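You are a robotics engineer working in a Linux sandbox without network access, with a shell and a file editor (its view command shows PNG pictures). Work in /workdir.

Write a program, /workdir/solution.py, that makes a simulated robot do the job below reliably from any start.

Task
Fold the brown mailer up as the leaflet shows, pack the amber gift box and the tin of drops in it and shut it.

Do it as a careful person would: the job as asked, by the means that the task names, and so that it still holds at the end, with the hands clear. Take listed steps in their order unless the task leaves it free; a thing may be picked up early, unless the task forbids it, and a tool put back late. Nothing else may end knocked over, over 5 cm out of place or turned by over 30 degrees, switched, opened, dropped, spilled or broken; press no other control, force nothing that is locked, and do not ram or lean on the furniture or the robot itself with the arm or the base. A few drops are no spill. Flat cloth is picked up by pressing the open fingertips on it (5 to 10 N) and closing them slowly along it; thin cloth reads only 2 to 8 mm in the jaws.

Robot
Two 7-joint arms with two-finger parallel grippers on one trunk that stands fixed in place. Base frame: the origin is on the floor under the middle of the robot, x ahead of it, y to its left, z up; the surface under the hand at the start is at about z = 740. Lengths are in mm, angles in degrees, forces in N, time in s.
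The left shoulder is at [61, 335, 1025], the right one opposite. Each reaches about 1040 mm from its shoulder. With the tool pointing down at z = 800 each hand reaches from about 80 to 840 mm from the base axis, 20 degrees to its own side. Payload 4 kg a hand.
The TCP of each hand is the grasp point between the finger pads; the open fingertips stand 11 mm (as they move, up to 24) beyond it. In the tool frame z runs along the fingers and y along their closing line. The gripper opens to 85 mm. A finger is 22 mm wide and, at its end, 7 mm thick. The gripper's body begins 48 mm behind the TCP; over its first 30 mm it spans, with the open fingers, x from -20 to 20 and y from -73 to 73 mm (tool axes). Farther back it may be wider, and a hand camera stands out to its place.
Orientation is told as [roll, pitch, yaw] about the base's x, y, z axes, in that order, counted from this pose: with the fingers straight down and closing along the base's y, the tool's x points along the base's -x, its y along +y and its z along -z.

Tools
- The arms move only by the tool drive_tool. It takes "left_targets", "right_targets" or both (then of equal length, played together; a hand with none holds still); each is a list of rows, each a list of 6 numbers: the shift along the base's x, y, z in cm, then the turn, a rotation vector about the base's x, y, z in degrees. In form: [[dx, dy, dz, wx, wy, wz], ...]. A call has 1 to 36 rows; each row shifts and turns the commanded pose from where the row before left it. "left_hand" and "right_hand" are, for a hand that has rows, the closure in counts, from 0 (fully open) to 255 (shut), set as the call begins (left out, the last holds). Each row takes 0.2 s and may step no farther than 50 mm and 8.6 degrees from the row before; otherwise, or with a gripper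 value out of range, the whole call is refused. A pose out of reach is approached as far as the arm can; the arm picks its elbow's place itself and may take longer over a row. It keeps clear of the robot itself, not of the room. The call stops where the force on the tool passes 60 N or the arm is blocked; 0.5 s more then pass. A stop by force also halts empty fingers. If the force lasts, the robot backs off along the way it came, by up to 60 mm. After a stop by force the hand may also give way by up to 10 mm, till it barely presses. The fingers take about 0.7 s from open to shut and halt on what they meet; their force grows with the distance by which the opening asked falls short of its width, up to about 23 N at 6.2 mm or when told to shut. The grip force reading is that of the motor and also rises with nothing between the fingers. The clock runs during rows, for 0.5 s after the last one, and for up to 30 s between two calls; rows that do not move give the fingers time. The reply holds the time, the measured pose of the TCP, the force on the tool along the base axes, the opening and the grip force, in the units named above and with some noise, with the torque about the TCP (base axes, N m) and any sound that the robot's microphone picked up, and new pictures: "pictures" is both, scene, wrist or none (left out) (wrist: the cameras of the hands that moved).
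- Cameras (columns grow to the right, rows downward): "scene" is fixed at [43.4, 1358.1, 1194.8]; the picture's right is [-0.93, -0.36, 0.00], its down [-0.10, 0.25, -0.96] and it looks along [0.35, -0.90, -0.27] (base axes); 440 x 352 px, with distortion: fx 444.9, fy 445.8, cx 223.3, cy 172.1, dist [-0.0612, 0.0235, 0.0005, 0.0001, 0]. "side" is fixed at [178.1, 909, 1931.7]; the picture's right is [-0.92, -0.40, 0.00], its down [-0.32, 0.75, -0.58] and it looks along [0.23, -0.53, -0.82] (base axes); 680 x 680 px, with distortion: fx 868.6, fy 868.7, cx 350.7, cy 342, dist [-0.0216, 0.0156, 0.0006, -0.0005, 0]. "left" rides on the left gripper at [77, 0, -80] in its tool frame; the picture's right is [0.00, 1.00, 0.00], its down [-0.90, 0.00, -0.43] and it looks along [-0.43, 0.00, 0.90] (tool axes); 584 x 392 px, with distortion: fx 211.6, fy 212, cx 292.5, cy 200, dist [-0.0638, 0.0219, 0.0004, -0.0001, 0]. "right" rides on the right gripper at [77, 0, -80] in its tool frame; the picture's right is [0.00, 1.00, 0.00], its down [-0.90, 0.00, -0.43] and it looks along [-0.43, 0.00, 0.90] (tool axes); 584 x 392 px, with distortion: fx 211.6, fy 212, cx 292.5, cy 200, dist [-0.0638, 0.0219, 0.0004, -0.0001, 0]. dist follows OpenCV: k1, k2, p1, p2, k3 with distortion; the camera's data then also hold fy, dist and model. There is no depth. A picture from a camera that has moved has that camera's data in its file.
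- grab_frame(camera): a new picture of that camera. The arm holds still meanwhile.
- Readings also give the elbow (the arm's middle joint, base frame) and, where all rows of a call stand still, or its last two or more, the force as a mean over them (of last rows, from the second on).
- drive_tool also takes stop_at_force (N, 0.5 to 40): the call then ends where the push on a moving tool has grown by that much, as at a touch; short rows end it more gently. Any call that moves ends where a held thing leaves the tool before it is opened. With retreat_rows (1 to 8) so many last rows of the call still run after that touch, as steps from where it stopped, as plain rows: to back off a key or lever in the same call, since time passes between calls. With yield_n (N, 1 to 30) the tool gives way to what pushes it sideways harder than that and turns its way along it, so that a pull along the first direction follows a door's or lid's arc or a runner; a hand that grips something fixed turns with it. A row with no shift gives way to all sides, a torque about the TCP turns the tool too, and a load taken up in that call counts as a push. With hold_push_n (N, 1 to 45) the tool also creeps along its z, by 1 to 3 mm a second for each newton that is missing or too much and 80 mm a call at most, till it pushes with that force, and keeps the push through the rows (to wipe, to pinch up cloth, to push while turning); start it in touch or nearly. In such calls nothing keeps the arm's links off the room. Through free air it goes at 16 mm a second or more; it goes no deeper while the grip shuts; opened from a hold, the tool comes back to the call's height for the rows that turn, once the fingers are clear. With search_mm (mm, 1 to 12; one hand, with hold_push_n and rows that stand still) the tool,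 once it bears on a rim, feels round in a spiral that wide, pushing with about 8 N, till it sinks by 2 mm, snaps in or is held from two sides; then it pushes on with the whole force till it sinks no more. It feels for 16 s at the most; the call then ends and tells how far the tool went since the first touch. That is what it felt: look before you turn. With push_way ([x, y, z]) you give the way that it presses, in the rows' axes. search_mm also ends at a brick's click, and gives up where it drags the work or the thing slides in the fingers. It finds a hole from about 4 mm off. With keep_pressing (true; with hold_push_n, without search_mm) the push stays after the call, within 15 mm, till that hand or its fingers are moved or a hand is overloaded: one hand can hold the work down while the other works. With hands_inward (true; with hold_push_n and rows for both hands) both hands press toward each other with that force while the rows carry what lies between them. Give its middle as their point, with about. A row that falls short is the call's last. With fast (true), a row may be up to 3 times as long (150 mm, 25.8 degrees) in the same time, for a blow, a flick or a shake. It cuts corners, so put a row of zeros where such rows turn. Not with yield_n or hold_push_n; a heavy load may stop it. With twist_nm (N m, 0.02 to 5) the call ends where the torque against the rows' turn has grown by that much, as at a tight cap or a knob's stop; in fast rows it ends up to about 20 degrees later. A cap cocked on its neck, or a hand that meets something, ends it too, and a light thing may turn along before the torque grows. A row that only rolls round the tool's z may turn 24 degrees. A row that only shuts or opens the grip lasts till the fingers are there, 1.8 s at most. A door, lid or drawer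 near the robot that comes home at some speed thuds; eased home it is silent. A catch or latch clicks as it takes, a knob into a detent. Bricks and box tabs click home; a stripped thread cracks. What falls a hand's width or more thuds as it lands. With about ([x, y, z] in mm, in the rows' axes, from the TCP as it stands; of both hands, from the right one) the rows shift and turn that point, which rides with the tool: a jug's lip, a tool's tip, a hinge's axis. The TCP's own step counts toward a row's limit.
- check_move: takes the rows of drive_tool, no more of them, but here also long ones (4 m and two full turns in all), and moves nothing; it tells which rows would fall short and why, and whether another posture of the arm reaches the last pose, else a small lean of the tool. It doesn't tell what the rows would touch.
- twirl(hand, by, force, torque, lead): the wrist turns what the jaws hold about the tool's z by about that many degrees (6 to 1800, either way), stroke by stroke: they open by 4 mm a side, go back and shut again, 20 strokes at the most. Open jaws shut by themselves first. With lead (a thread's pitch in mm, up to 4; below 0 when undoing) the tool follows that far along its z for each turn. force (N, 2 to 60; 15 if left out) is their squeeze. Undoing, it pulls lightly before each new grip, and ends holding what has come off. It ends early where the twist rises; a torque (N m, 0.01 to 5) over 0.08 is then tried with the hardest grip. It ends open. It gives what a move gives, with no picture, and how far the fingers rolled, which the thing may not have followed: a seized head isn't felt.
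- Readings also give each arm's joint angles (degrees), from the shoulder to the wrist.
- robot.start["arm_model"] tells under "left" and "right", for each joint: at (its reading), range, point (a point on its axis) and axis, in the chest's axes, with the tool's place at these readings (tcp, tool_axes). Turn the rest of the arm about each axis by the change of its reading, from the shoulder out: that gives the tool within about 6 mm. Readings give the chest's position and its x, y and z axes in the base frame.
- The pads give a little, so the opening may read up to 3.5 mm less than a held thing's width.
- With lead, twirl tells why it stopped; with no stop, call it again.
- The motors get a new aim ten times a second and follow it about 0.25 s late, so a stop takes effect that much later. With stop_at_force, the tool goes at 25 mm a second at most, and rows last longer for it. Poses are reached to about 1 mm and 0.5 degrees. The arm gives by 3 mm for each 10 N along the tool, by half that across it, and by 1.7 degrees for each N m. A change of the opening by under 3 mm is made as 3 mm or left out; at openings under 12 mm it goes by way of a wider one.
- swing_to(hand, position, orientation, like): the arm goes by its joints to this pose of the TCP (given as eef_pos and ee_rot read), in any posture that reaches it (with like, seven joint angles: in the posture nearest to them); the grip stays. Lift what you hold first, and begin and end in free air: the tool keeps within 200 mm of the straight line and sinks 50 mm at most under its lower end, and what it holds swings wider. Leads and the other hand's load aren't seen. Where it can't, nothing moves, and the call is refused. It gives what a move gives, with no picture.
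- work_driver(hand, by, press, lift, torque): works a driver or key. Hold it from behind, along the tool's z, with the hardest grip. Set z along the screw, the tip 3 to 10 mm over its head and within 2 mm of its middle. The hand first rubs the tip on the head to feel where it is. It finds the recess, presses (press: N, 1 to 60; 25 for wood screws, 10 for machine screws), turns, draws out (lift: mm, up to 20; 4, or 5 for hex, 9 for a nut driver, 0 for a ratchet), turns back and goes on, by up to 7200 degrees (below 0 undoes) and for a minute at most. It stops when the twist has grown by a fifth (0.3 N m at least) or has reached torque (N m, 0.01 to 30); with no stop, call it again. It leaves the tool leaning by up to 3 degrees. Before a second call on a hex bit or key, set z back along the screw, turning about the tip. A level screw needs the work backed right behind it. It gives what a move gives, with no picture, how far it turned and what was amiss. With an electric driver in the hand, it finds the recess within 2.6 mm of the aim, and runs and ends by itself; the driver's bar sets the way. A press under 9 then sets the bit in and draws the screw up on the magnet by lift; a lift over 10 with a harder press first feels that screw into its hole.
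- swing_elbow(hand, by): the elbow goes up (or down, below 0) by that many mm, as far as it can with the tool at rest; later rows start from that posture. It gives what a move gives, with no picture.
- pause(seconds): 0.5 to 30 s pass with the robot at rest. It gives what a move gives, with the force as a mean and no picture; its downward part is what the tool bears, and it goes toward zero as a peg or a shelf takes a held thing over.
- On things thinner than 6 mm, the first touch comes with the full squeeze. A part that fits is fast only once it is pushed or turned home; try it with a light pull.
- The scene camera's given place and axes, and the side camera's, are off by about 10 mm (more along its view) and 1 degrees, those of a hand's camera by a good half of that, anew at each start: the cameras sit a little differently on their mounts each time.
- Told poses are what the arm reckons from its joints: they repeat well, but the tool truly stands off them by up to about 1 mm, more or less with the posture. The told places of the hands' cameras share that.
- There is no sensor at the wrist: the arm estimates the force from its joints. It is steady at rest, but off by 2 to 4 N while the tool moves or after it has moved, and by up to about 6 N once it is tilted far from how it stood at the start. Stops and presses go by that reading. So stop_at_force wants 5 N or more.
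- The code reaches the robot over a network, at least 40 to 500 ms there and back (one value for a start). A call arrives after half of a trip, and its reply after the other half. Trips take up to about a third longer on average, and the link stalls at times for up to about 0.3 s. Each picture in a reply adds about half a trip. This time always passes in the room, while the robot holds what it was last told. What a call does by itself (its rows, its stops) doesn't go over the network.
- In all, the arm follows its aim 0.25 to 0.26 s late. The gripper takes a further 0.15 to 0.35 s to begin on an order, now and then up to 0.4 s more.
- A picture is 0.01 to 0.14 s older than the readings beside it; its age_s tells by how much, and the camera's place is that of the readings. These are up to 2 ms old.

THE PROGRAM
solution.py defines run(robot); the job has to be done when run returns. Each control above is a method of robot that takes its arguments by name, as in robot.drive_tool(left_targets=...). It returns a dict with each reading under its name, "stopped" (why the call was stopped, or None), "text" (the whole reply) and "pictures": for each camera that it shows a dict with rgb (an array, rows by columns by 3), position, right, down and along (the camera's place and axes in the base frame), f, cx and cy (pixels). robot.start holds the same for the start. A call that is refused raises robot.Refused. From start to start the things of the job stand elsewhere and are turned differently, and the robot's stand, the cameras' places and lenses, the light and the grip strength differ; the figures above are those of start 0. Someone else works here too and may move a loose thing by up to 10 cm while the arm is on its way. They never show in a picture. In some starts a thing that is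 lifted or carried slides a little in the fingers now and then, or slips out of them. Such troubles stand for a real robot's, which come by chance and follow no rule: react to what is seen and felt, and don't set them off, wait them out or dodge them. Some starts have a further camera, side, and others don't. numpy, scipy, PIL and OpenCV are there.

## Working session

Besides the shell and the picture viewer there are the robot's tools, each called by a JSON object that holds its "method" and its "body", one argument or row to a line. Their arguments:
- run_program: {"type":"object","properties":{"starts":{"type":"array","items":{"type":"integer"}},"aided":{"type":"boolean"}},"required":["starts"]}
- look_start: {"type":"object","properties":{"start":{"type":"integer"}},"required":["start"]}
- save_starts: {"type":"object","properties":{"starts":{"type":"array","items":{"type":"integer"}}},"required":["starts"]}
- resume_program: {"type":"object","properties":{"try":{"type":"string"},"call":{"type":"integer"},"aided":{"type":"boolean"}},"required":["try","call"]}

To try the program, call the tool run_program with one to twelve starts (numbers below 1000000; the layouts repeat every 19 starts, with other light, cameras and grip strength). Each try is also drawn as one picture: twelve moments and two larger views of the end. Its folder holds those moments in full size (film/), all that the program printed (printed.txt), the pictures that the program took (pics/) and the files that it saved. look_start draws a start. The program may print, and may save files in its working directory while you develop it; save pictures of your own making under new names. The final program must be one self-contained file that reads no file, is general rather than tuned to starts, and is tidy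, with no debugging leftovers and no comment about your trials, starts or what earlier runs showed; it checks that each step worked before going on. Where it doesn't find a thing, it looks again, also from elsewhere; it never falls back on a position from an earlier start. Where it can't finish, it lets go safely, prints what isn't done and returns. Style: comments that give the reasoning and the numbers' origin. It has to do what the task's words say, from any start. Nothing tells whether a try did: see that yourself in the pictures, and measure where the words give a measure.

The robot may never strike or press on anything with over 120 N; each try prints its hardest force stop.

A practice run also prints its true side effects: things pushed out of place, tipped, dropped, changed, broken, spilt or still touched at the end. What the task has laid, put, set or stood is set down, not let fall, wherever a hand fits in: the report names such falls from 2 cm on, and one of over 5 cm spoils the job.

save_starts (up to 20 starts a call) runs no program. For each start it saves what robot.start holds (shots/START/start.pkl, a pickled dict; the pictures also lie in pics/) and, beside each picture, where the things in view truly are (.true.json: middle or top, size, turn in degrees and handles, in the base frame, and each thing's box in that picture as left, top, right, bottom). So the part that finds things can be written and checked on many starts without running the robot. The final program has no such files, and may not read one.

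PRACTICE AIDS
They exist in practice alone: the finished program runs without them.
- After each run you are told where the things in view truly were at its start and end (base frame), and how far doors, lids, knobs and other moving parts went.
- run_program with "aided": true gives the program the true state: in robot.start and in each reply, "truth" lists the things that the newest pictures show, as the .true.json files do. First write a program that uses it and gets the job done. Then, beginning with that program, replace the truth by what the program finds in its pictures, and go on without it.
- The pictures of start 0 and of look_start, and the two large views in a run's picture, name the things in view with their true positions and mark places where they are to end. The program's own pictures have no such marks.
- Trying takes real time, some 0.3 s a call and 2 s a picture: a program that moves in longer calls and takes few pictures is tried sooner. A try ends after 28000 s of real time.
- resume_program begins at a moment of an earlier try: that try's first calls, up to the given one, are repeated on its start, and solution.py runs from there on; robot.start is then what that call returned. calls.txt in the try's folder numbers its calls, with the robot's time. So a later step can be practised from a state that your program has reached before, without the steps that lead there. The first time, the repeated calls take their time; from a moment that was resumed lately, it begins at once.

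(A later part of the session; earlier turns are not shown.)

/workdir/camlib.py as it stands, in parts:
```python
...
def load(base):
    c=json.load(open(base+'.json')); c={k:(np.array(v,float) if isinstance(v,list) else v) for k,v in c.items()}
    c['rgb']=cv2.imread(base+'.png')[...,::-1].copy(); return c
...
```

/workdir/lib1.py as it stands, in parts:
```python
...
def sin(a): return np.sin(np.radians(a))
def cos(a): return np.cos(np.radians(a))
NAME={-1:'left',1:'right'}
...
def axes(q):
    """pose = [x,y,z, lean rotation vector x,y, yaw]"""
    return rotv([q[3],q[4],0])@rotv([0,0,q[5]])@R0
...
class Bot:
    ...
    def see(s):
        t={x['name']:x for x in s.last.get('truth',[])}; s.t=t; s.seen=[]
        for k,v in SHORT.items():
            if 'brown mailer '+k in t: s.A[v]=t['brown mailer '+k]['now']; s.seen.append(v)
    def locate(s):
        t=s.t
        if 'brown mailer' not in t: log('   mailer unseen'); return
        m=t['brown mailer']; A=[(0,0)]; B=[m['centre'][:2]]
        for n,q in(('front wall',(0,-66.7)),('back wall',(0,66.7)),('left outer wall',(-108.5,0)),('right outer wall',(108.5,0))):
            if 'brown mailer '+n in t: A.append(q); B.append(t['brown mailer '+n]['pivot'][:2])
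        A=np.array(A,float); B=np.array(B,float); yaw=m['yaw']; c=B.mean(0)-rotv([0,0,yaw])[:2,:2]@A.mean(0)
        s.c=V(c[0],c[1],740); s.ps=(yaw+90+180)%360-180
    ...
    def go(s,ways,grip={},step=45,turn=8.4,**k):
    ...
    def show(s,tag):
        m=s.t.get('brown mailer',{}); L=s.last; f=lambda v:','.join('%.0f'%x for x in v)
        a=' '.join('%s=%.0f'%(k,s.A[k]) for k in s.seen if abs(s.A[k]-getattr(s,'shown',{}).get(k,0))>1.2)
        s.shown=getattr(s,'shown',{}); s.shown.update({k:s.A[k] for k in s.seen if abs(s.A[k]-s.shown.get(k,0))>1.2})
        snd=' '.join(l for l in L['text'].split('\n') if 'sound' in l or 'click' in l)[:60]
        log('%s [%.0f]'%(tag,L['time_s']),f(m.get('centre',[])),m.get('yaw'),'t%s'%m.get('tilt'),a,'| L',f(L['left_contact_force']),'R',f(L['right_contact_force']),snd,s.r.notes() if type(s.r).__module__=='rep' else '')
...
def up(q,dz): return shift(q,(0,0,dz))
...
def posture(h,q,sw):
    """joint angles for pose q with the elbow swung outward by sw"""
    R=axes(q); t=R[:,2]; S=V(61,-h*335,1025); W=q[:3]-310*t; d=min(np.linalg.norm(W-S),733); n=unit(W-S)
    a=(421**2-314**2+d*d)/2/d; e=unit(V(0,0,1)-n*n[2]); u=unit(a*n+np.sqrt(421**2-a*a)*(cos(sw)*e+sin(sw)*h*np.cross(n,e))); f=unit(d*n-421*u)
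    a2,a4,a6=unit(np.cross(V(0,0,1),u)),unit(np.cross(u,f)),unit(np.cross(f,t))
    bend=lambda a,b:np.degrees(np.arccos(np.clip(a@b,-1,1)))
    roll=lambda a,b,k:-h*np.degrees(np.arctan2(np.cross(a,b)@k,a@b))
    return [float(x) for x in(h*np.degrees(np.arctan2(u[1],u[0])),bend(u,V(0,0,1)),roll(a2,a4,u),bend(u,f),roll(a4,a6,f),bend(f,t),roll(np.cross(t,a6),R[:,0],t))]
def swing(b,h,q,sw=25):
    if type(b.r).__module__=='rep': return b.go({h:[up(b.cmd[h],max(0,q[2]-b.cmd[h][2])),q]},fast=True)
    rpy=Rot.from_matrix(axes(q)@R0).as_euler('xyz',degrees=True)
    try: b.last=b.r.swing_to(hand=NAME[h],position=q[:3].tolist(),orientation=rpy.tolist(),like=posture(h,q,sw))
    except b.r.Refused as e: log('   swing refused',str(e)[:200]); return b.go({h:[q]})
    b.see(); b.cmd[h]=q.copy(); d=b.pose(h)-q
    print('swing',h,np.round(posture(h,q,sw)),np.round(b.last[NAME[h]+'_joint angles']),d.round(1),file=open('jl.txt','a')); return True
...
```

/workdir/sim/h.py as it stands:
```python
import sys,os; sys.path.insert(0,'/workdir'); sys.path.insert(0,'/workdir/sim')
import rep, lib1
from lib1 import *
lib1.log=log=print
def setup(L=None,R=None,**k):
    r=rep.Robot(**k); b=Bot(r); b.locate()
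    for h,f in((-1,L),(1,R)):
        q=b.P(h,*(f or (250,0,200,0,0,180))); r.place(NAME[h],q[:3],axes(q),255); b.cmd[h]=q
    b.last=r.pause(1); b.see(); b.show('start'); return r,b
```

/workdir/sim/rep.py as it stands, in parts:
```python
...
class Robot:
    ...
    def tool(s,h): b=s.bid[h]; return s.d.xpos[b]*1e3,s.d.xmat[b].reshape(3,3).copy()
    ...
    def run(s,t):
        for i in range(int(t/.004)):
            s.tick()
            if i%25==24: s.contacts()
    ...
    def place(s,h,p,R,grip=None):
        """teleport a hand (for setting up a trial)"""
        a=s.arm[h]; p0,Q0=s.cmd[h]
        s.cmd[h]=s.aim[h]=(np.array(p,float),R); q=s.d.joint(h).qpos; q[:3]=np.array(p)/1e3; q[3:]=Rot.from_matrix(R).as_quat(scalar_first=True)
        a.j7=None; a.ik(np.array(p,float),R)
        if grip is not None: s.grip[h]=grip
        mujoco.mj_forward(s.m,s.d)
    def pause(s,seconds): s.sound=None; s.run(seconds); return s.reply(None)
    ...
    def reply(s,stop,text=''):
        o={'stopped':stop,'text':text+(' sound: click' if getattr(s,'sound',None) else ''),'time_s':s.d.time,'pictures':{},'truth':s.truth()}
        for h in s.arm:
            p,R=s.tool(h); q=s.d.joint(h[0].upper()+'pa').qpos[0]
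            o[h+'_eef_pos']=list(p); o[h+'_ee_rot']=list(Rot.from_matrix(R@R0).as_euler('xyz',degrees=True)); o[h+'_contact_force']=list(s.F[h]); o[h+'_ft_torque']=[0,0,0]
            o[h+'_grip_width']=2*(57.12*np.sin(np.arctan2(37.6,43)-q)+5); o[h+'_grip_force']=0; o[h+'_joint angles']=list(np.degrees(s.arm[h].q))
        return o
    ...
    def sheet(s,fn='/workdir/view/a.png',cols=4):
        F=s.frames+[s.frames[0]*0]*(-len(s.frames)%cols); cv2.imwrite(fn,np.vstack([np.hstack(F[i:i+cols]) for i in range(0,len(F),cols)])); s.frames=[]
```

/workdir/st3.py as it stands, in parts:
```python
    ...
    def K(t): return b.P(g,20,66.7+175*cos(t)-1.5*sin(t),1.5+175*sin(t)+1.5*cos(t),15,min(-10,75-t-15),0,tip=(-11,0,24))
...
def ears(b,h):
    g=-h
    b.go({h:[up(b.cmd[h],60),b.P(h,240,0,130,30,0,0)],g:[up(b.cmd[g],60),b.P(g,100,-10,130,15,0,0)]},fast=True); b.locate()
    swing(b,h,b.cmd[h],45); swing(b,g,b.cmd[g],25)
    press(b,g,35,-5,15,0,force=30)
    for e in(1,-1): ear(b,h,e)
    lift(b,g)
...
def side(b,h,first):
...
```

```bash
cd /workdir && sed -n 1,12p runs/023_start5/calls.txt | cut -c1-220; ls -la runs/023_start5; python3 - <<'E'
import pickle,json
st=pickle.load(open('/workdir/shots/5/start.pkl','rb'))
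print(st.keys()); m=st['arm_model']; print(m.keys()); print(json.dumps(m['right'])[:1500])
E
cat sim/rep.py | head -150
```

```text
1 1.7 s swing_to
2 3.7 s swing_to
3 5.4 s drive_tool
4 7.2 s drive_tool
5 8.2 s drive_tool
6 9.5 s drive_tool
7 11.0 s drive_tool
8 13.4 s drive_tool
9 14.4 s drive_tool
10 16.2 s drive_tool
11 17.2 s drive_tool
12 18.1 s drive_tool
total 1460
drwxr-xr-x  4 agent agent    4096 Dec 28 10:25 .
drwxr-xr-x 38 agent agent    4096 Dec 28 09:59 ..
-rw-r--r--  1 agent agent    2685 Jan  1  1970 calls.txt
drwxr-xr-x  2 agent agent    4096 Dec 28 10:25 film
-rw-r--r--  1 agent agent 1421790 Jan  1  1970 film.png
-rw-r--r--  1 agent agent   18789 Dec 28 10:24 jl.txt
-rw-r--r--  1 agent agent    4433 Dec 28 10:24 log.txt
drwxr-xr-x  2 agent agent    4096 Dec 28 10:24 pics
-rw-r--r--  1 agent agent       0 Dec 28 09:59 printed.txt
-rw-r--r--  1 agent agent   15017 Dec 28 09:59 solution.py
dict_keys(['stopped', 'text', 'time_s', 'left_eef_pos', 'left_ee_rot', 'left_contact_force', 'left_ft_torque', 'left_grip_width', 'left_grip_force', 'left_joint angles', 'left_elbow', 'right_eef_pos', 'right_ee_rot', 'right_contact_force', 'right_ft_torque', 'right_grip_width', 'right_grip_force', 'right_joint angles', 'right_elbow', 'chest position', 'chest axes', 'pictures', 'arm_model'])
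dict_keys(['left', 'right'])
{"at": [-29.26, 41.74, -61.81, 81.11, 36.72, 78.68, 146.66], "range": [[-175.0, 175.0], [-126.0, 126.0], [-175.0, 175.0], [2.0, 145.0], [-175.0, 175.0], [-117.0, 117.0], [-175.0, 175.0]], "point": [[60.0, -330.0, -128.4], [57.4, -334.7, 0.0], [176.4, -408.7, 157.0], [296.4, -472.5, 317.7], [465.0, -355.5, 280.7], [551.7, -298.2, 260.0], [551.7, -297.9, 92.6]], "axis": [[0.0, 0.0, 1.0], [0.4888, 0.8724, 0.0], [-0.5807, 0.3254, -0.7462], [-0.3428, 0.7337, 0.5867], [-0.8193, -0.5391, 0.1954], [-0.5496, 0.8354, 0.0003], [-0.0005, -0.0007, 1.0]], "slides": [false, false, false, false, false, false, false], "tcp": [551.8, -297.8, -49.5], "tool_axes": [[-1.0, 0.0, -0.0005], [0.0, 1.0, 0.0007], [0.0005, 0.0007, -1.0]]}
"""Local stand-in for the practice robot: same calls, rough physics, for designing motions."""
import numpy as np, mujoco, cv2, pickle, copy
from scipy.spatial.transform import Rotation as Rot
R0=np.diag([-1.,1.,-1.])
def rpy(r,p,y): return Rot.from_euler('xyz',[r,p,y],degrees=True).as_matrix()@R0
def rect(u0,u1,v0,v1): return [(u0,v0),(u1,v0),(u1,v1),(u0,v1)]
EAR=[(105.5,69.5),(163,69.5),(167,73),(167,116),(145,129),(105.5,132.5)]
WING=[(97,258),(156,238),(156,191),(140,167),(125,150),(110,139),(97,136)]
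# name: parent, pivot, axis, polygon, hinge length
PAN={'base':(None,(0,0),None,rect(-108.5,108.5,-66.7,66.7),0),
 'front wall':('base',(0,-66.7),(-1,0),rect(-105.5,105.5,-135.3,-66.7),211),
 'back wall':('base',(0,66.7),(1,0),rect(-105.5,105.5,66.7,134),211),
 'lid':('back wall',(0,134),(1,0),rect(-97,97,134,264),194),
 'tuck flap':('lid',(0,264),(1,0),[(-92,264),(92,264),(92,306),(86,320),(72,326),(-72,326),(-86,320),(-92,306)],184)}
for n,s in(('left',-1),('right',1)):
    m=lambda P,t=1:[(s*u,t*v) for u,v in P]
    PAN[n+' front ear']=('front wall',(s*105.5,-101),(0,-s),m(EAR,-1),63)
    PAN[n+' back ear']=('back wall',(s*105.5,101),(0,-s),m(EAR),63)
    PAN[n+' outer wall']=('base',(s*108.5,0),(0,-s),m(rect(108.5,176.5,-67,67)),133)
    PAN[n+' wall top']=(n+' outer wall',(s*176.5,0),(0,-s),m(rect(176.5,183.1,-64,64)),128)
    PAN[n+' inner wall']=(n+' wall top',(s*183.1,0),(0,-s),m([(183.1,-63),(248,-60),(248,60),(183.1,63)]),126)
    PAN[n+' lid wing']=('lid',(s*97,197),(0,-s),m(WING),122)
SH={'front wall':'F','back wall':'B','lid':'lid','tuck flap':'tuck','left front ear':'LFe','right front ear':'RFe','left back ear':'LBe','right back ear':'RBe','left outer wall':'Lo','left wall top':'Lt','left inner wall':'Li','right outer wall':'Ro','right wall top':'Rt','right inner wall':'Ri','left lid wing':'Lw','right lid wing':'Rw'}
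f3=lambda v:' '.join('%.6f'%(x/1000) for x in v)
def build(limit=178,mu_card=.4,mu_fin=.65,mu_tab=.42):
    meshes='';
    def body(n):
        nonlocal meshes
        par,pv,ax,poly,L=PAN[n]; o=np.array(PAN[par][1]) if par else np.zeros(2)
        vs=[(u-pv[0],v-pv[1],z) for u,v in poly for z in(-1.5,1.5)]
        meshes+='<mesh name="%s" vertex="%s"/>'%(n,' '.join(f3(v) for v in vs))
        s='<body name="%s" pos="%s">'%(n,f3([pv[0]-o[0],pv[1]-o[1],0]))
        s+='<joint name="%s" axis="%g %g 0" range="-40 %g" armature="2e-5" damping="%g"/>'%(n,ax[0],ax[1],limit,4e-5*L) if par else '<freejoint name="base"/>'
        s+='<geom name="%s" type="mesh" mesh="%s" density="170" friction="%g" rgba=".8 .6 .35 1"/>'%(n,n,mu_card)
        return s+''.join(body(c) for c in PAN if PAN[c][0]==n)+'</body>'
    blank=body('base')
    def box(n,x0,x1,y0,y1,z0,z1,mu=.4,rgba='.25 .25 .28 1'):
        return '<geom name="%s" type="box" pos="%s" size="%s" friction="%g" priority="2" rgba="%s" class="g"/>'%(n,f3([(x0+x1)/2,(y0+y1)/2,(z0+z1)/2]),f3([abs(x1-x0)/2,abs(y1-y0)/2,abs(z1-z0)/2]),mu,rgba)
    def bar(n,hx,a,b,t):
        a=np.array(a,float);b=np.array(b,float);e=b-a
        return '<geom name="%s" type="box" pos="%s" size="%s" euler="%g 0 0" priority="2" friction=".4" rgba=".3 .3 .33 1" class="g"/>'%(n,f3([0,*(a+b)/2]),f3([hx,np.hypot(*e)/2,t]),np.degrees(np.arctan2(e[1],e[0])))
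    gr='';eq='';act=''
    for h in('left','right'):
        H=h[0].upper(); col='.75 .75 .9 1' if h=='left' else '.9 .75 .75 1'
        s='<body name="%s" gravcomp="1"><joint name="%s" type="free"/><inertial pos="0 0 0" mass="3" diaginertia=".03 .03 .03"/>'%(h,h)
        s+='<body gravcomp="1">'+box(H+':palm',-20,20,-35,35,-100,-66)+box(H+':side',-53,-20,-25,25,-117,-83)+box(H+':cam',37,96,-16,16,-110,-82,rgba='.2 .5 .2 1')+box(H+':vision',37,80,-50,50,-170,-140,rgba=col)
        s+='<geom name="%s:body" type="cylinder" fromto="0 0 -.1 0 0 -.15" size=".0375" class="g" rgba=".3 .3 .33 1"/><geom name="%s:wrist" type="cylinder" fromto="0 0 -.15 0 0 -.34" size=".044" class="g" rgba="%s"/></body>'%(H,H,col)
        for k,g in(('p',1),('m',-1)):
            s+='<body pos="%s" gravcomp="1"><joint name="%s%sa" axis="%d 0 0" range="-1 47" armature=".004" damping=".25"/>'%(f3([0,g*12.7,-76.6]),H,k,g)+bar(H+':knuckle'+k,19,(0,0),(g*37.6,43),5)
            s+='<body pos="%s" gravcomp="1"><joint name="%s%sb" axis="%d 0 0" armature=".001" damping=".01"/>'%(f3([0,g*37.6,43]),H,k,-g)
            s+=box(H+':pad'+k,-11,11,g*-7.7,g*-.7,7.1,44.6,mu_fin,'.1 .1 .1 1')+bar(H+':follow'+k,13,(0,4),(g*17.9,-6.4),6)+'</body></body>'
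            s+='<body pos="%s" gravcomp="1"><joint name="%s%sc" axis="%d 0 0" armature=".001" damping=".01"/>'%(f3([0,g*30.6,-83.1]),H,k,g)+bar(H+':driver'+k,12,(0,0),(g*31.5,-3.8),6)+bar(H+':coupler'+k,12,(g*31.5,-3.8),(g*37.6,43),5.5)+'</body>'
            for a,b in(('b','a'),('c','a')): eq+='<joint joint1="%s%s%s" joint2="%s%s%s" solref=".003 1" solimp=".99 .999 .001"/>'%(H,k,a,H,k,b)
        eq+='<joint joint1="%sma" joint2="%spa" solref=".003 1" solimp=".99 .999 .001"/>'%(H,H)
        act+='<position name="%s" joint="%spa" kp="42" forcerange="-2.4 2.4"/>'%(H,H)
        gr+=s+'</body>'
    xml='''<mujoco><option timestep=".001" integrator="implicitfast" cone="elliptic" impratio="5"><flag multiccd="enable"/></option>
<default><geom solref=".003 1" solimp=".95 .99 .0005"/><joint solreflimit=".003 1"/><default class="g"><geom contype="2" conaffinity="1" density="50"/></default></default>
<asset>%s</asset><worldbody><geom name="table" type="plane" size="2 2 .1" pos="0 0 .74" friction="%g" priority="1" rgba=".3 .45 .65 1"/>%s%s
<body name="gift" pos=".6 .45 .751"><freejoint name="gift"/><geom name="gift" type="box" size=".0375 .025 .011" mass=".04" friction=".5" rgba=".1 .1 .4 1"/></body>
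<body name="tin" pos=".6 -.45 .75"><freejoint name="tin"/><geom name="tin" type="cylinder" size=".027 .01" mass=".04" friction=".5" rgba="1 .5 .1 1"/></body>
</worldbody><equality>%s</equality><actuator>%s</actuator></mujoco>'''%(meshes,mu_tab,blank,gr,eq,act)
    return mujoco.MjModel.from_xml_string(xml)
def axrot(a,t):
    c,s=np.cos(t),np.sin(t); x,y,z=a
    return c*np.eye(3)+s*np.array([[0,-z,y],[z,0,-x],[-y,x,0]])+(1-c)*np.outer(a,a)
from ik import joints
SW=np.arange(-20,71,10.)
class Arm:
    def __init__(s,m,h): s.tcp=np.array(m['tcp'])+[0,0,1024.8]; s.h=h; s.j7=None; s.q=np.zeros(7)
    def ik(s,p,R):
        J,d,E=joints(s.h,p,R,SW); j7=J[:,5]%360-180
        s.j7=j7 if s.j7 is None else s.j7+(j7-s.j7+180)%360-180
        m=np.min([142-J[:,2],114-J[:,4],J[:,4]-18,170-abs(J[:,3]),170-abs(s.j7),122-J[:,0]],axis=0); k=np.argmax(np.minimum(m,10)-abs(SW-20)*.01)
        if d>728: return 'far %.0f'%d
        if m[k]<0 or (m>0).sum()<3: return 'sw%d(%d) j4=%.0f j5=%.0f j6=%.0f j7=%.0f'%(SW[k],(m>0).sum(),*J[k,2:5],s.j7[k])
class Refused(Exception): pass
def qopen(w):
    """knuckle angle for an opening w (mm)"""
    return np.arctan2(37.6,43)-np.arcsin(np.clip((w/2+7.7-12.7)/57.12,-1,1))
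class Robot:
    Refused=Refused; strict=True; mute=()
    def __init__(s,pose=(430,0,-90),angles={},seed=0,ik=True,soft=1.,slope=.54,**kw):
        s.m=m=build(**kw); s.d=d=mujoco.MjData(m); s.useik=ik; s.slope=slope
        st=pickle.load(open('/workdir/shots/5/start.pkl','rb')); s.am=st['arm_model']; s.arm={h:Arm(s.am[h],-1 if h=='left' else 1) for h in('left','right')}
        s.names=[n for n in PAN if n!='base']; s.jid=np.array([m.joint(n).id for n in s.names]); s.qa=m.jnt_qposadr[s.jid]
        s.L=np.array([PAN[n][4] for n in s.names])/211*soft; s.top=np.full(16,11.); s.rest=np.zeros(16); s.latch={'left':0,'right':0}
        q=d.joint('base').qpos; q[:3]=[pose[0]/1e3,pose[1]/1e3,.7415]; q[3:]=Rot.from_euler('z',pose[2],degrees=True).as_quat(scalar_first=True)
        s.cr=np.zeros(16); m.dof_frictionloss[m.jnt_dofadr[s.jid]]=.03*s.L; m.dof_solimp[m.jnt_dofadr[s.jid]]=[.9999,.9999,.001,.5,2]; m.dof_solref[m.jnt_dofadr[s.jid]]=[.003,1]
        for n,a in angles.items():
            i=s.names.index({v:k for k,v in SH.items()}[n]); now,top=a; d.qpos[s.qa[i]]=np.radians(now); s.top[i]=top; s.cr[i]=top>100 and n in('F','B'); s.rest[i]=max(0,(slope+.105*s.cr[i])*(top-11)-9)
        s.cmd={};s.grip={'left':0,'right':0}; s.gnow={'left':0.,'right':0.}; s.F={}; s.hist=[]; s.touch={}; s.frames=[]; s.warn=[]
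        for h in s.arm:
            a=s.arm[h]; s.cmd[h]=(a.tcp.copy(),rpy(0,0,0)); q=d.joint(h).qpos; q[:3]=a.tcp/1e3; q[3:]=Rot.from_matrix(rpy(0,0,0)).as_quat(scalar_first=True)
            k=m.joint(h).dofadr[0]; m.dof_damping[k:k+3]=150; m.dof_damping[k+3:k+6]=2; a.ik(*s.cmd[h])
        s.aim=dict(s.cmd); s.gname=[m.geom(i).name for i in range(m.ngeom)]; s.bid={h:m.body(h).id for h in s.arm}
        mujoco.mj_forward(m,d); s.run(.3); s.start=s.reply(None); s.start['arm_model']=s.am
    def crease(s):
        th=np.degrees(s.d.qpos[s.qa]); top=np.maximum(s.top,th); s.cr*=np.exp(-(top-s.top)/40); s.top=top
        s.cr+=(1-s.cr)*.004/3*((th>top-10)&(top>12)); back=top-(s.slope+.105*s.cr)*(top-11)+9*np.minimum(1,(top-11)/60)
        s.rest=np.clip(s.rest,th-back,th+back); M=(.25+.17*np.exp(-(s.top-11)/20))*s.L; k=M/np.radians(back); r=s.rest.copy()
        for h in s.latch:
            i=[s.names.index(h+n) for n in(' outer wall',' wall top',' inner wall')]
            if not s.latch[h] and abs(th[i[0]]-90)<6 and abs(th[i].sum()-270)<3 and abs(th[i[1]]-90)<25: s.latch[h]=1; s.sound='click'
            if s.latch[h]: r[i]=90; k[i]=4
        s.m.jnt_stiffness[s.jid]=k; s.m.qpos_spring[s.qa]=np.radians(r)
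    def tool(s,h): b=s.bid[h]; return s.d.xpos[b]*1e3,s.d.xmat[b].reshape(3,3).copy()
    def tick(s):
        for i,h in enumerate(('left','right')):
            p,R=s.tool(h); P,Q=s.aim[h]; e=P-p; a=R[:,2]; ax=a*(a@e); F=ax/.45+(e-ax)/.7; E=Q@R.T
            w=.5*np.array([E[2,1]-E[1,2],E[0,2]-E[2,0],E[1,0]-E[0,1]]); s.d.xfrc_applied[s.bid[h]]=np.r_[F,34*w]
            s.F[h]=-(F-150*s.d.joint(h).qvel[:3]); s.gnow[h]+=np.clip(s.grip[h]-s.gnow[h],-1.5,1.5)
            s.d.ctrl[i]=qopen(85.2-s.gnow[h]/3-(6 if s.gnow[h]>254 else 0))
        s.crease(); mujoco.mj_step(s.m,s.d,4)
    def contacts(s):
        f=np.zeros(6); acc={}
        for i,(a,b) in enumerate(s.d.contact.geom):
            mujoco.mj_contactForce(s.m,s.d,i,f); k=tuple(sorted((SH.get(s.gname[a],s.gname[a]),SH.get(s.gname[b],s.gname[b])))); acc[k]=acc.get(k,0)+f[0]
        for k,v in acc.items():
            if v>.15 and ('table' not in k or ':' in k[0]+k[1]): s.touch[k]=max(s.touch.get(k,0),v)
    def run(s,t):
        for i in range(int(t/.004)):
            s.tick()
            if i%25==24: s.contacts()
    def gap(s):
        L=[i for i,n in enumerate(s.gname) if n[:2]=='L:']; R=[i for i,n in enumerate(s.gname) if n[:2]=='R:']; x=s.d.geom_xpos; rb=s.m.geom_rbound
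        D=np.linalg.norm(x[L][:,None]-x[R][None],axis=2)-rb[L][:,None]-rb[R][None]; best=(.03,'')
        for i,j in zip(*np.where(D<.03)):
            g=mujoco.mj_geomDistance(s.m,s.d,L[i],R[j],.03,None)
            if g<best[0]: best=(g,s.gname[L[i]]+'/'+s.gname[R[j]])
        return best
    def drive_tool(s,left_targets=None,right_targets=None,left_hand=None,right_hand=None,stop_at_force=None,pictures=None,**k):
        rows={h:np.array(r,float) for h,r in(('left',left_targets),('right',right_targets)) if r is not None}
        n=len(next(iter(rows.values()))); s.sound=None; text=''; stop=None; near=(.03,'')
        if n>36 or any(len(r)!=n or np.linalg.norm(r[:,:3],axis=1).max()>5.001*(3 if k.get('fast') else 1) or np.linalg.norm(r[:,3:],axis=1).max()>8.601*(3 if k.get('fast') else 1) for r in rows.values()): raise Refused('rows')
        for h,g in(('left',left_hand),('right',right_hand)):
            if g is not None and h in rows: s.grip[h]=g
        F0={h:s.F[h].copy() for h in rows}
        for i in range(n):
            N=50
            if stop_at_force: N=max(50,int(max(np.linalg.norm(r[i,:3]) for r in rows.values())*10/25/.004))
            new={h:(s.cmd[h][0]+r[i,:3]*10,Rot.from_rotvec(r[i,3:],degrees=True).as_matrix()@s.cmd[h][1]) for h,r in rows.items()}
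            if s.useik:
                for h in rows:
                    if np.abs(rows[h][i]).max()>0:
                        e=s.arm[h].ik(*new[h])
                        if e: s.warn.append('IK %s %s'%(h[0],e))
            dR={h:Rot.from_rotvec(r[i,3:]/N,degrees=True).as_matrix() for h,r in rows.items()}
            for j in range(N):
                for h,r in rows.items(): s.aim[h]=(s.aim[h][0]+r[i,:3]*10/N,dR[h]@s.aim[h][1])
```

```bash
cd /workdir && sed -n 150,260p sim/rep.py; cat > sim/t1.py <<'E'
from h import *
exec(open('/workdir/st3.py').read())
A={'B':(72,151),'F':(78,144),**{k:(87,171) for k in('LFe','RFe','LBe','RBe')}}
r,b=setup((240,0,130,30,0,0),(100,-10,130,15,0,0),pose=(500,0,-90),angles=A)
side(b,-1,1); r.sheet()
E
cd sim && time python3 t1.py 2>&1 | cut -c1-260
```

```text
                for h,r in rows.items(): s.aim[h]=(s.aim[h][0]+r[i,:3]*10/N,dR[h]@s.aim[h][1])
                s.tick()
                if j%25==24: s.contacts()
                for h in rows:
                    if np.linalg.norm(s.F[h])>60: stop='force over 60 N'
                    if stop_at_force and j>10 and np.linalg.norm(s.F[h]-F0[h])>stop_at_force: stop='touch'
                if stop: break
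            s.cmd=dict(s.aim); near=min(near,s.gap())
            if stop: break
        if k.get('hold_push_n'):
            for h in rows:
                w=np.array(k['push_way'],float) if 'push_way' in k else s.aim[h][1][:,2]
                for j in range(400):
                    e=k['hold_push_n']+s.F[h]@w; s.aim[h]=(s.aim[h][0]+w*np.clip(e*2,-30,30)*.004,s.aim[h][1]); s.tick()
            s.cmd=dict(s.aim)
        s.run(.5)
        if stop and stop!='touch' and s.strict: print(s.notes()); s.snap('STOP'); s.sheet(); raise SystemExit(stop)
        if near[0]<.02: s.warn.append('NEAR %.0fmm %s'%(near[0]*1e3,near[1]))
        return s.reply(stop,text)
    def place(s,h,p,R,grip=None):
        """teleport a hand (for setting up a trial)"""
        a=s.arm[h]; p0,Q0=s.cmd[h]
        s.cmd[h]=s.aim[h]=(np.array(p,float),R); q=s.d.joint(h).qpos; q[:3]=np.array(p)/1e3; q[3:]=Rot.from_matrix(R).as_quat(scalar_first=True)
        a.j7=None; a.ik(np.array(p,float),R)
        if grip is not None: s.grip[h]=grip
        mujoco.mj_forward(s.m,s.d)
    def pause(s,seconds): s.sound=None; s.run(seconds); return s.reply(None)
    def truth(s):
        d=s.d; b=d.body('base'); R=b.xmat.reshape(3,3)
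        T=[{'name':'brown mailer','centre':list(b.xpos*1e3),'yaw':round(np.degrees(np.arctan2(R[1,0],R[0,0])),1),'tilt':round(np.degrees(np.arccos(min(1,R[2,2]))))}]
        for n,a in zip(s.names,s.qa): T.append({'name':'brown mailer '+n,'pivot':list(d.body(n).xpos*1e3),'now':round(np.degrees(d.qpos[a]),1)})
        for n,k in(('amber gift box','gift'),('tin of drops','tin')):
            R=d.body(k).xmat.reshape(3,3); T.append({'name':n,'centre':list(d.body(k).xpos*1e3),'yaw':np.degrees(np.arctan2(R[1,0],R[0,0]))})
        return T
    def reply(s,stop,text=''):
        o={'stopped':stop,'text':text+(' sound: click' if getattr(s,'sound',None) else ''),'time_s':s.d.time,'pictures':{},'truth':s.truth()}
        for h in s.arm:
            p,R=s.tool(h); q=s.d.joint(h[0].upper()+'pa').qpos[0]
            o[h+'_eef_pos']=list(p); o[h+'_ee_rot']=list(Rot.from_matrix(R@R0).as_euler('xyz',degrees=True)); o[h+'_contact_force']=list(s.F[h]); o[h+'_ft_torque']=[0,0,0]
            o[h+'_grip_width']=2*(57.12*np.sin(np.arctan2(37.6,43)-q)+5); o[h+'_grip_force']=0; o[h+'_joint angles']=list(np.degrees(s.arm[h].q))
        return o
    def notes(s):
        t=' '.join('%s~%s:%.0f'%(*k,v) for k,v in s.touch.items() if not(k[1] in('base','Ri') and 'pad' in k[0] or k[0]=='F' and 'pad' in k[1] and v>15)); w=[s.warn[len(s.warn)//2]+' x%d'%len(s.warn)] if s.warn else []; s.touch={}; s.warn=[]
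        return t+(' !! '+' ; '.join(w) if w else '')
    def view(s,az=200,el=30,dist=900,W=400,H=330,f=640,at=None):
        m,d=s.m,s.d; c=d.body('base').xpos+[0,0,.07] if at is None else np.array(at)/1e3; az,el=np.radians([az,el])
        n=np.array([np.cos(az)*np.cos(el),np.sin(az)*np.cos(el),np.sin(el)]); r=np.array([-np.sin(az),np.cos(az),0]); dn=np.cross(r,n)
        X,Y=np.meshgrid((np.arange(W)-W/2)/f,(np.arange(H)-H/2)/f); D=(-n+X[...,None]*r+Y[...,None]*dn).reshape(-1,3); D/=np.linalg.norm(D,axis=1)[:,None]
        g=np.zeros(W*H,np.int32); t=np.zeros(W*H); N=np.zeros(W*H*3)
        mujoco.mj_multiRay(m,d,c+n*dist/1e3,D.ravel(),None,1,-1,g,t,N,W*H,10)
        N=N.reshape(-1,3); sh=.55+.3*np.abs(N@np.array([.3,.5,.81]))+.2*np.abs((N*D).sum(1))
        im=(np.clip(m.geom_rgba[g,:3]*sh[:,None],0,1)*255).reshape(H,W,3); G=g.reshape(H,W); im[G<0]=220
        e=np.zeros((H,W),bool); e[1:]|=G[1:]!=G[:-1]; e[:,1:]|=G[:,1:]!=G[:,:-1]; im[e]*=.45
        return im[...,::-1].astype(np.uint8).copy()
    def snap(s,tag,**k):
        im=s.view(**k); cv2.putText(im,tag,(4,14),0,.5,(0,0,255),1); s.frames.append(im)
    def sheet(s,fn='/workdir/view/a.png',cols=4):
        F=s.frames+[s.frames[0]*0]*(-len(s.frames)%cols); cv2.imwrite(fn,np.vstack([np.hstack(F[i:i+cols]) for i in range(0,len(F),cols)])); s.frames=[]
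start [1] 500,0,741 -90.0 t0 F=78 B=72 LFe=87 RFe=87 LBe=87 RBe=87 | L -0,-0,-0 R -0,0,-0  
pinched 2.9 [8] 500,-0,741 -90.0 t0 F=82 | L 0,-0,0 R -0,-0,0  
under [10] 503,-0,762 -89.9 t18 B=73 | L -0,-0,0 R -0,-0,0  
down [11] 502,0,741 -90.1 t0 Lo=6 Lt=3 Li=3 | L -0,1,-1 R 1,0,14  L:padm~Li:1
O88 [14] 501,-1,741 -90.7 t0 B=75 LFe=89 Lo=84 | L -1,1,-0 R -0,-1,9  L:padm~Li:2 LFe~Lo:0 LBe~Lo:0
upright [15] 500,-1,741 -90.2 t0 F=89 LBe=88 | L 0,1,0 R -0,-1,4  LBe~Lo:0 L:padm~Li:1 LFe~Lo:0
B97 [19] 498,0,744 -89.4 t2 F=91 B=91 lid=5 Lo=38 Lt=1 Li=1 | L 2,-0,1 R -2,-0,2  L:padm~Li:1 L:followp~Lw:0 L:padp~lid:3 LBe~base:2 RBe~base:2 RBe~Ro:2
O88 [23] 501,-1,742 -90.2 t0 F=89 B=85 lid=0 Lo=84 Lt=3 Li=3 | L -0,1,0 R 0,-1,0  LBe~base:0 RBe~base:0 RBe~Ro:0 L:padm~Li:1 LFe~Lo:0 LBe~Lo:0
I0 [25] 500,-1,742 -90.1 t0 LBe=89 Lo=86 | L 0,1,-0 R -0,-1,0  L:padm~Li:2 LFe~Lo:0 LBe~Lo:0
I25 [26] 500,-3,741 -90.3 t0 LFe=90 Lo=90 Lt=9 Li=7 | L 0,4,2 R -0,-4,0  LFe~Lo:3 LBe~Lo:3 L:padm~Li:5
I50 [27] 500,-4,741 -90.2 t0 Lt=33 | L 0,4,3 R -0,-3,0  LFe~Lo:3 LBe~Lo:3 L:padm~Li:7
I75 [28] 500,-3,741 -90.2 t0 Lt=63 | L -0,2,4 R -0,-2,0  LFe~Lo:2 LBe~Lo:1 L:padm~Li:5
I90 [29] 500,-3,741 -90.2 t0 Lt=84 | L -0,2,4 R -0,-2,0  LFe~Lo:2 LBe~Lo:2 L:padm~Li:4
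I110 [30] 500,-3,741 -90.2 t0 Lt=104 | L -0,1,6 R -0,-2,0  LFe~Lo:2 LBe~Lo:6 L:padm~Li:5 LFe~Lt:3 LBe~Lt:13
I125 [30] 500,-3,741 -90.1 t0 Lt=105 Li=21 | L 0,-1,6 R -0,-1,0  LFe~Lo:4 LFe~Lt:12 LBe~Lo:5 LBe~Lt:17 L:padm~Li:7
w30 30.8 [32] 500,-1,741 -90.0 t0 Li=42 | L -0,-2,4 R 0,1,-0  LFe~Lo:8 LFe~Lt:6 LBe~Lo:5 LBe~Lt:9 L:padp~Lo:12 L:padm~Li:5
w18 19.3 [33] 500,-1,741 -89.9 t0 Lt=104 Li=60 | L -0,-2,3 R 0,1,-0  LFe~Lo:2 LFe~Lt:5 LBe~Lo:2 LBe~Lt:7 L:padp~Lo:11 L:padm~Li:6
w9 9.1 [34] 500,-1,741 -89.9 t0 Lt=90 Li=90 | L -0,-1,2 R 0,1,-0  sound: click LFe~Lo:4 LBe~Lo:2 L:padp~Lo:28 L:padm~Li:35 LFe~Li:4 LBe~Li:5
open [35] 500,-0,741 -89.9 t0 F=86 | L 0,0,-0 R 0,-0,-0  LFe~Lo:0 LBe~Lo:1
free [37] 500,-0,741 -89.9 t0  | L 0,-0,0 R 0,0,0  LFe~Lo:0 LBe~Lo:0
real	0m8.554s
user	0m8.572s
sys	0m0.086s
```

```bash
cd /workdir && cat > sim/arm.py <<'E'
import numpy as np, pickle
from scipy.spatial.transform import Rotation as Rot
def axrot(a,t):
    c,s=np.cos(t),np.sin(t); x,y,z=a
    return c*np.eye(3)+s*np.array([[0,-z,y],[z,0,-x],[-y,x,0]])+(1-c)*np.outer(a,a)
class Kin:
    def __init__(s,m):
        s.at=np.radians(m['at']); s.P=np.array(m['point'])+[0,0,1024.8]; s.A=np.array(m['axis']); s.A/=np.linalg.norm(s.A,axis=1)[:,None]
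        s.tcp=np.array(m['tcp'])+[0,0,1024.8]; s.R=np.array(m['tool_axes']).T; s.lim=np.radians(m['range'])
    def fk(s,q):
        R=np.eye(3); t=np.zeros(3); P=[]; A=[]
        for i in range(7):
            p=R@s.P[i]+t; a=R@s.A[i]; P.append(p); A.append(a); T=axrot(a,q[i]-s.at[i]); R=T@R; t=T@(t-p)+p
        p=R@s.tcp+t; P=np.array(P); A=np.array(A)
        return p,R@s.R,np.vstack([np.cross(A,p-P).T/1000,A.T]),P
def swivel(h,P):
    S,E,W=P[1],P[3],P[5]; n=(W-S)/np.linalg.norm(W-S); e1=np.array([0,0,1])-n*n[2]; e1/=np.linalg.norm(e1); e2=np.cross(n,e1)*h
    return np.degrees(np.arctan2((E-S)@e2,(E-S)@e1))
am=pickle.load(open('/workdir/shots/5/start.pkl','rb'))['arm_model']; K={-1:Kin(am['left']),1:Kin(am['right'])}
E
cat > sim/t2.py <<'E'
from arm import *
import ast
R0=np.diag([-1.,1,-1])
rows=[]
for l in open('/workdir/runs/023_start24/jl.txt'):
    if l.startswith('swing'): rows.append(None); continue
    p=l.strip().split('|'); rows.append((float(p[0]),[ast.literal_eval(x) for x in p[1:]]))
for h,o in((-1,0),(1,4)):
  for a,b in zip(rows,rows[1:]):
    if a is None or b is None: continue
    qa,qb=np.radians(a[1][o]),np.radians(b[1][o])
    if np.abs(qa-qb).max()<.1: continue
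    pa,Ra,_,Pa=K[h].fk(qa); pb,Rb,_,Pb=K[h].fk(qb); q=qa.copy(); w=Rot.from_matrix(Rb@Ra.T).as_rotvec()
    for t in np.linspace(0,1,21)[1:]:
        for it in range(3):
            p,R,J,P=K[h].fk(q); e=np.r_[(pa+(pb-pa)*t-p)/1000,Rot.from_matrix(Rot.from_rotvec(w*t).as_matrix()@Ra@R.T).as_rotvec()]; q+=np.linalg.pinv(J)@e
    print(h,'%.0f dt %.1f'%(b[0],b[0]-a[0]),'sw %.0f -> %.0f  minnorm %.0f'%(swivel(h,Pa),swivel(h,Pb),swivel(h,K[h].fk(q)[3])),b[1][o])
E
cd sim; python3 t2.py | awk 'NR%2==0'
```

```text
-1 22 dt 1.3 sw 8 -> 8  minnorm 8 [8, 36, -12, 122, 17, 22, 107]
-1 25 dt 2.5 sw 9 -> 19  minnorm 19 [9, 62, -20, 56, 19, 65, 134]
-1 35 dt 2.1 sw 17 -> 18  minnorm 18 [9, 61, -19, 56, 18, 66, 134]
-1 41 dt 2.0 sw 18 -> 19  minnorm 19 [9, 61, -20, 56, 19, 66, 134]
-1 48 dt 2.7 sw 76 -> 68  minnorm 68 [-38, 64, -82, 96, 24, 44, 148]
-1 61 dt 3.9 sw 75 -> 32  minnorm 33 [-21, 30, -70, 124, 26, 34, 118]
-1 77 dt 13.7 sw 44 -> 44  minnorm 40 [-43, 44, -68, 102, 30, 58, 130]
-1 82 dt 1.9 sw 17 -> 15  minnorm 15 [0, 38, -24, 119, 31, 29, 94]
-1 88 dt 1.1 sw 19 -> 18  minnorm 18 [-2, 43, -26, 108, 30, 37, 97]
-1 97 dt 6.0 sw 19 -> 18  minnorm 18 [6, 24, -43, 111, 32, 48, 113]
-1 119 dt 3.9 sw 42 -> 42  minnorm 40 [-8, 53, -56, 118, 93, 29, 70]
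-1 132 dt 2.2 sw 41 -> 80  minnorm 78 [-50, 72, -92, 98, 51, 67, 137]
-1 146 dt 2.9 sw 63 -> 44  minnorm 45 [-24, 64, -50, 104, 18, 12, 143]
-1 152 dt 3.3 sw 62 -> 27  minnorm 25 [-14, 41, -41, 124, 34, 21, 130]
-1 158 dt 2.7 sw 33 -> 41  minnorm 42 [-36, 49, -58, 108, 25, 40, 152]
-1 187 dt 1.2 sw 27 -> 28  minnorm 27 [3, 46, -38, 93, 21, 42, 136]
-1 204 dt 1.3 sw 52 -> 68  minnorm 61 [-61, 74, -74, 105, 38, 50, 161]
-1 210 dt 2.7 sw 66 -> 41  minnorm 41 [-8, 47, -58, 90, 41, 67, 122]
-1 220 dt 4.6 sw 68 -> 41  minnorm 41 [-8, 47, -57, 90, 41, 66, 122]
-1 255 dt 5.5 sw 40 -> 16  minnorm 28 [1, 26, -33, 103, 10, 52, 98]
-1 272 dt 1.3 sw 45 -> 32  minnorm 33 [3, 46, -46, 108, 50, 39, 12]
1 19 dt 1.1 sw 13 -> 12  minnorm 12 [-4, 37, -19, 118, 25, 28, 107]
1 23 dt 0.9 sw 10 -> 12  minnorm 12 [5, 33, -21, 120, 22, 31, 98]
1 52 dt 1.1 sw 24 -> 25  minnorm 25 [15, 44, -36, 104, 28, 33, 116]
1 78 dt 1.1 sw 25 -> 28  minnorm 27 [-24, 38, -46, 123, 30, 27, 138]
1 82 dt 1.9 sw 6 -> 6  minnorm 6 [12, 35, -9, 122, 11, 24, 108]
1 88 dt 1.1 sw 8 -> 8  minnorm 8 [8, 41, -11, 106, 13, 34, 114]
1 110 dt 2.7 sw 47 -> 10  minnorm 13 [22, 25, -22, 116, 86, 19, 62]
1 130 dt 1.1 sw 47 -> 49  minnorm 49 [-8, 59, -60, 93, 42, 40, 121]
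1 159 dt 1.1 sw 27 -> 28  minnorm 27 [3, 47, -38, 92, 21, 42, 136]
1 171 dt 2.2 sw 48 -> 62  minnorm 59 [-27, 85, -61, 54, 12, 71, 158]
1 177 dt 2.8 sw 44 -> 60  minnorm 62 [-46, 74, -64, 89, 12, 50, 159]
1 183 dt 3.1 sw 27 -> 32  minnorm 32 [-3, 51, -42, 102, 30, 35, 130]
1 190 dt 2.6 sw 41 -> 7  minnorm 19 [13, 23, -16, 103, 1, 51, 106]
1 207 dt 1.4 sw 48 -> 31  minnorm 33 [3, 44, -46, 113, 59, 36, 3]
1 248 dt 1.3 sw 39 -> 39  minnorm 40 [-6, 42, -61, 98, 40, 58, 23]
1 269 dt 2.4 sw 51 -> 58  minnorm 62 [-58, 65, -68, 104, 28, 48, 165]
1 294 dt 1.5 sw 35 -> 35  minnorm 35 [-3, 44, -51, 87, 37, 66, 126]
```

```bash
cd /workdir/sim && python3 - <<'E'
s=open('rep.py').read()
a=s.index("from ik import joints"); b=s.index("class Refused")
s=s[:a]+'''from arm import K, swivel
def segd(a,b,c,d):
    t=np.linspace(0,1,9)[:,None]; P=a+(b-a)*t; e=d-c; u=np.clip((P-c)@e/(e@e),0,1)[:,None]
    return np.linalg.norm(P-c-u*e,axis=1).min()
class Arm:
    """minimum-norm tracking, as the real arm does it"""
    def __init__(s,m,h): s.k=K[h]; s.tcp=s.k.tcp; s.h=h; s.q=s.k.at.copy(); s.P=s.k.fk(s.q)[3]; s.p=s.tcp; s.reset()
    def reset(s): s.worst=(99,''); s.ymin=1e9; s.sw=[]
    def ik(s,p,R,note=True):
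        p0,Q,_,_=s.k.fk(s.q); w=Rot.from_matrix(R@Q.T).as_rotvec(); n=int(max(np.linalg.norm(p-p0)/25,np.linalg.norm(w)/.08))+1
        for t in list(np.linspace(0,1,n+1)[1:])+[1]:
            x,Rx,J,P=s.k.fk(s.q); e=np.r_[(p0+(p-p0)*t-x)/1000,Rot.from_matrix(Rot.from_rotvec(w*t).as_matrix()@Q@Rx.T).as_rotvec()]
            s.q=s.q+J.T@np.linalg.solve(J@J.T+1e-5*np.eye(6),e)
        s.p,_,_,s.P=s.k.fk(s.q)
        if note: s.note(p)
    def note(s,p):
        d=np.degrees(s.q); m=np.degrees(np.minimum(s.q-s.k.lim[:,0],s.k.lim[:,1]-s.q)); m[3]=min(m[3],d[3]-15); i=m.argmin(); s.sw.append(swivel(s.h,s.P))
        if np.linalg.norm(s.p-p)>4: s.worst=(-99,'far')
        s.worst=min(s.worst,(m[i],'j%d=%.0f'%(i+1,d[i]))); s.ymin=min(s.ymin,s.P[3][1],s.P[5][1])
    def set(s,q,p,R): s.q=np.radians(q); s.ik(p,R,False)
    def links(s): return [(s.P[1],s.P[3],60),(s.P[3],s.P[5],50),(s.P[5],s.P[5]+(s.p-s.P[5])*.55,46)]
def armgap(A,B): return min(segd(a,b,c,d)-r-t for a,b,r in A.links() for c,d,t in B.links())
'''+s[b:]
s=s.replace('''                    if np.abs(rows[h][i]).max()>0:
                        e=s.arm[h].ik(*new[h])
                        if e: s.warn.append('IK %s %s'%(h[0],e))
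''','''                    if np.abs(rows[h][i]).max()>0: s.arm[h].ik(*new[h])
                s.agap=min(s.agap,armgap(*s.arm.values()))
            if s.kin:
                s.cmd.update(new); s.aim.update(new); s.d.time+=.2; continue
''')
s=s.replace("        if k.get('hold_push_n'):\n","        if s.kin: return s.reply(None)\n        if k.get('hold_push_n'):\n")
s=s.replace("strict=True; mute=()","strict=True; mute=(); kin=False; agap=999; wall=-700")
s=s.replace("    def tool(s,h): b=s.bid[h]; return","    def tool(s,h):\n        if s.kin: return s.cmd[h]\n        b=s.bid[h]; return")
s=s.replace("    def run(s,t):\n","    def run(s,t):\n        if s.kin: return\n")
s=s.replace("        a.j7=None; a.ik(np.array(p,float),R)\n","")
s=s.replace("""s.touch={}; s.warn=[]
        return t+""","""s.touch={}; s.warn=[]
        for h,a in s.arm.items():
            if a.worst[0]<6: w.append('%s %s sw%.0f..%.0f'%(h[0],a.worst[1],min(a.sw),max(a.sw)))
            if a.ymin<s.wall+90: w.append('wall %.0f'%(a.ymin-s.wall))
            if a.sw and min(a.sw)<-25: w.append('%s inward %.0f'%(h[0],min(a.sw)))
            a.reset()
        if s.agap<15: w.append('arms %.0f'%s.agap)
        s.agap=999
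        return t+""")
s=s.replace("o[h+'_joint angles']=list(np.degrees(s.arm[h].q))","o[h+'_joint angles']=list(np.degrees(s.arm[h].q))")
open('rep.py','w').write(s)
s=open('../lib1.py').read()
s=s.replace("""    if type(b.r).__module__=='rep': return b.go({h:[up(b.cmd[h],max(0,q[2]-b.cmd[h][2])),q]},fast=True)""","""    if type(b.r).__module__=='rep':
        b.r.useik=False; b.go({h:[up(b.cmd[h],max(0,q[2]-b.cmd[h][2])),q]},fast=True); b.r.useik=True
        return b.r.arm[NAME[h]].set(posture(h,q,sw),q[:3],axes(q))""")
open('../lib1.py','w').write(s)
open('h.py','w').write('''import sys,os; sys.path.insert(0,'/workdir'); sys.path.insert(0,'/workdir/sim')
import rep, lib1
from lib1 import *
lib1.log=log=print
def setup(L=None,R=None,kin=False,wall=None,**k):
    r=rep.Robot(**k); b=Bot(r); b.locate(); r.wall=wall or b.c[1]-700
    for h,f in((-1,L),(1,R)):
        q=b.P(h,*(f or (250,0,200,0,0,20))); r.place(NAME[h],q[:3],axes(q),255); b.cmd[h]=q; r.arm[NAME[h]].set(posture(h,q,20),q[:3],axes(q)); r.arm[NAME[h]].reset()
    r.kin=kin; b.last=r.pause(1); b.see(); b.show('start'); return r,b
''')
E
cat > t1.py <<'E'
from h import *
exec(open('/workdir/st3.py').read())
A={'B':(72,151),'F':(78,144),'lid':(6,22),**{k:(87,171) for k in('LFe','RFe','LBe','RBe')}}
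r,b=setup((240,0,130,30,0,0),(100,-10,130,15,0,0),pose=(510,0,-90),angles=A,kin=True)
ears(b,-1); ears(b,1); side(b,-1,1); side(b,1,0)
E
time python3 t1.py 2>&1 | cut -c1-260 | grep '!!'
```

```text
ear172 [8] 510,-0,741 -90.0 t0  | L -0,-0,0 R -0,-0,0   !! l j7=-170 sw19..58
ear172 [22] 510,-0,741 -90.0 t0  | L -0,-0,0 R -0,-0,0   !! r j7=174 sw26..58
ear rest [23] 510,-0,741 -90.0 t0  | L -0,-0,0 R -0,-0,0   !! wall 77
ear172 [27] 510,-0,741 -90.0 t0  | L -0,-0,0 R -0,-0,0   !! wall 86
pinched 85.2 [33] 510,-0,741 -90.0 t0  | L -0,-0,0 R -0,-0,0   !! l j7=173 sw26..35
under [34] 510,-0,741 -90.0 t0  | L -0,-0,0 R -0,-0,0   !! l j7=170 sw54..60
pinched 85.2 [56] 510,-0,741 -90.0 t0  | L -0,-0,0 R -0,-0,0   !! wall 14
under [57] 510,-0,741 -90.0 t0  | L -0,-0,0 R -0,-0,0   !! r j7=170 sw54..60 ; wall 23
O88 [59] 510,-0,741 -90.0 t0  | L -0,-0,0 R -0,-0,0   !! wall 64
real	0m1.760s
user	0m1.757s
sys	0m0.103s
```

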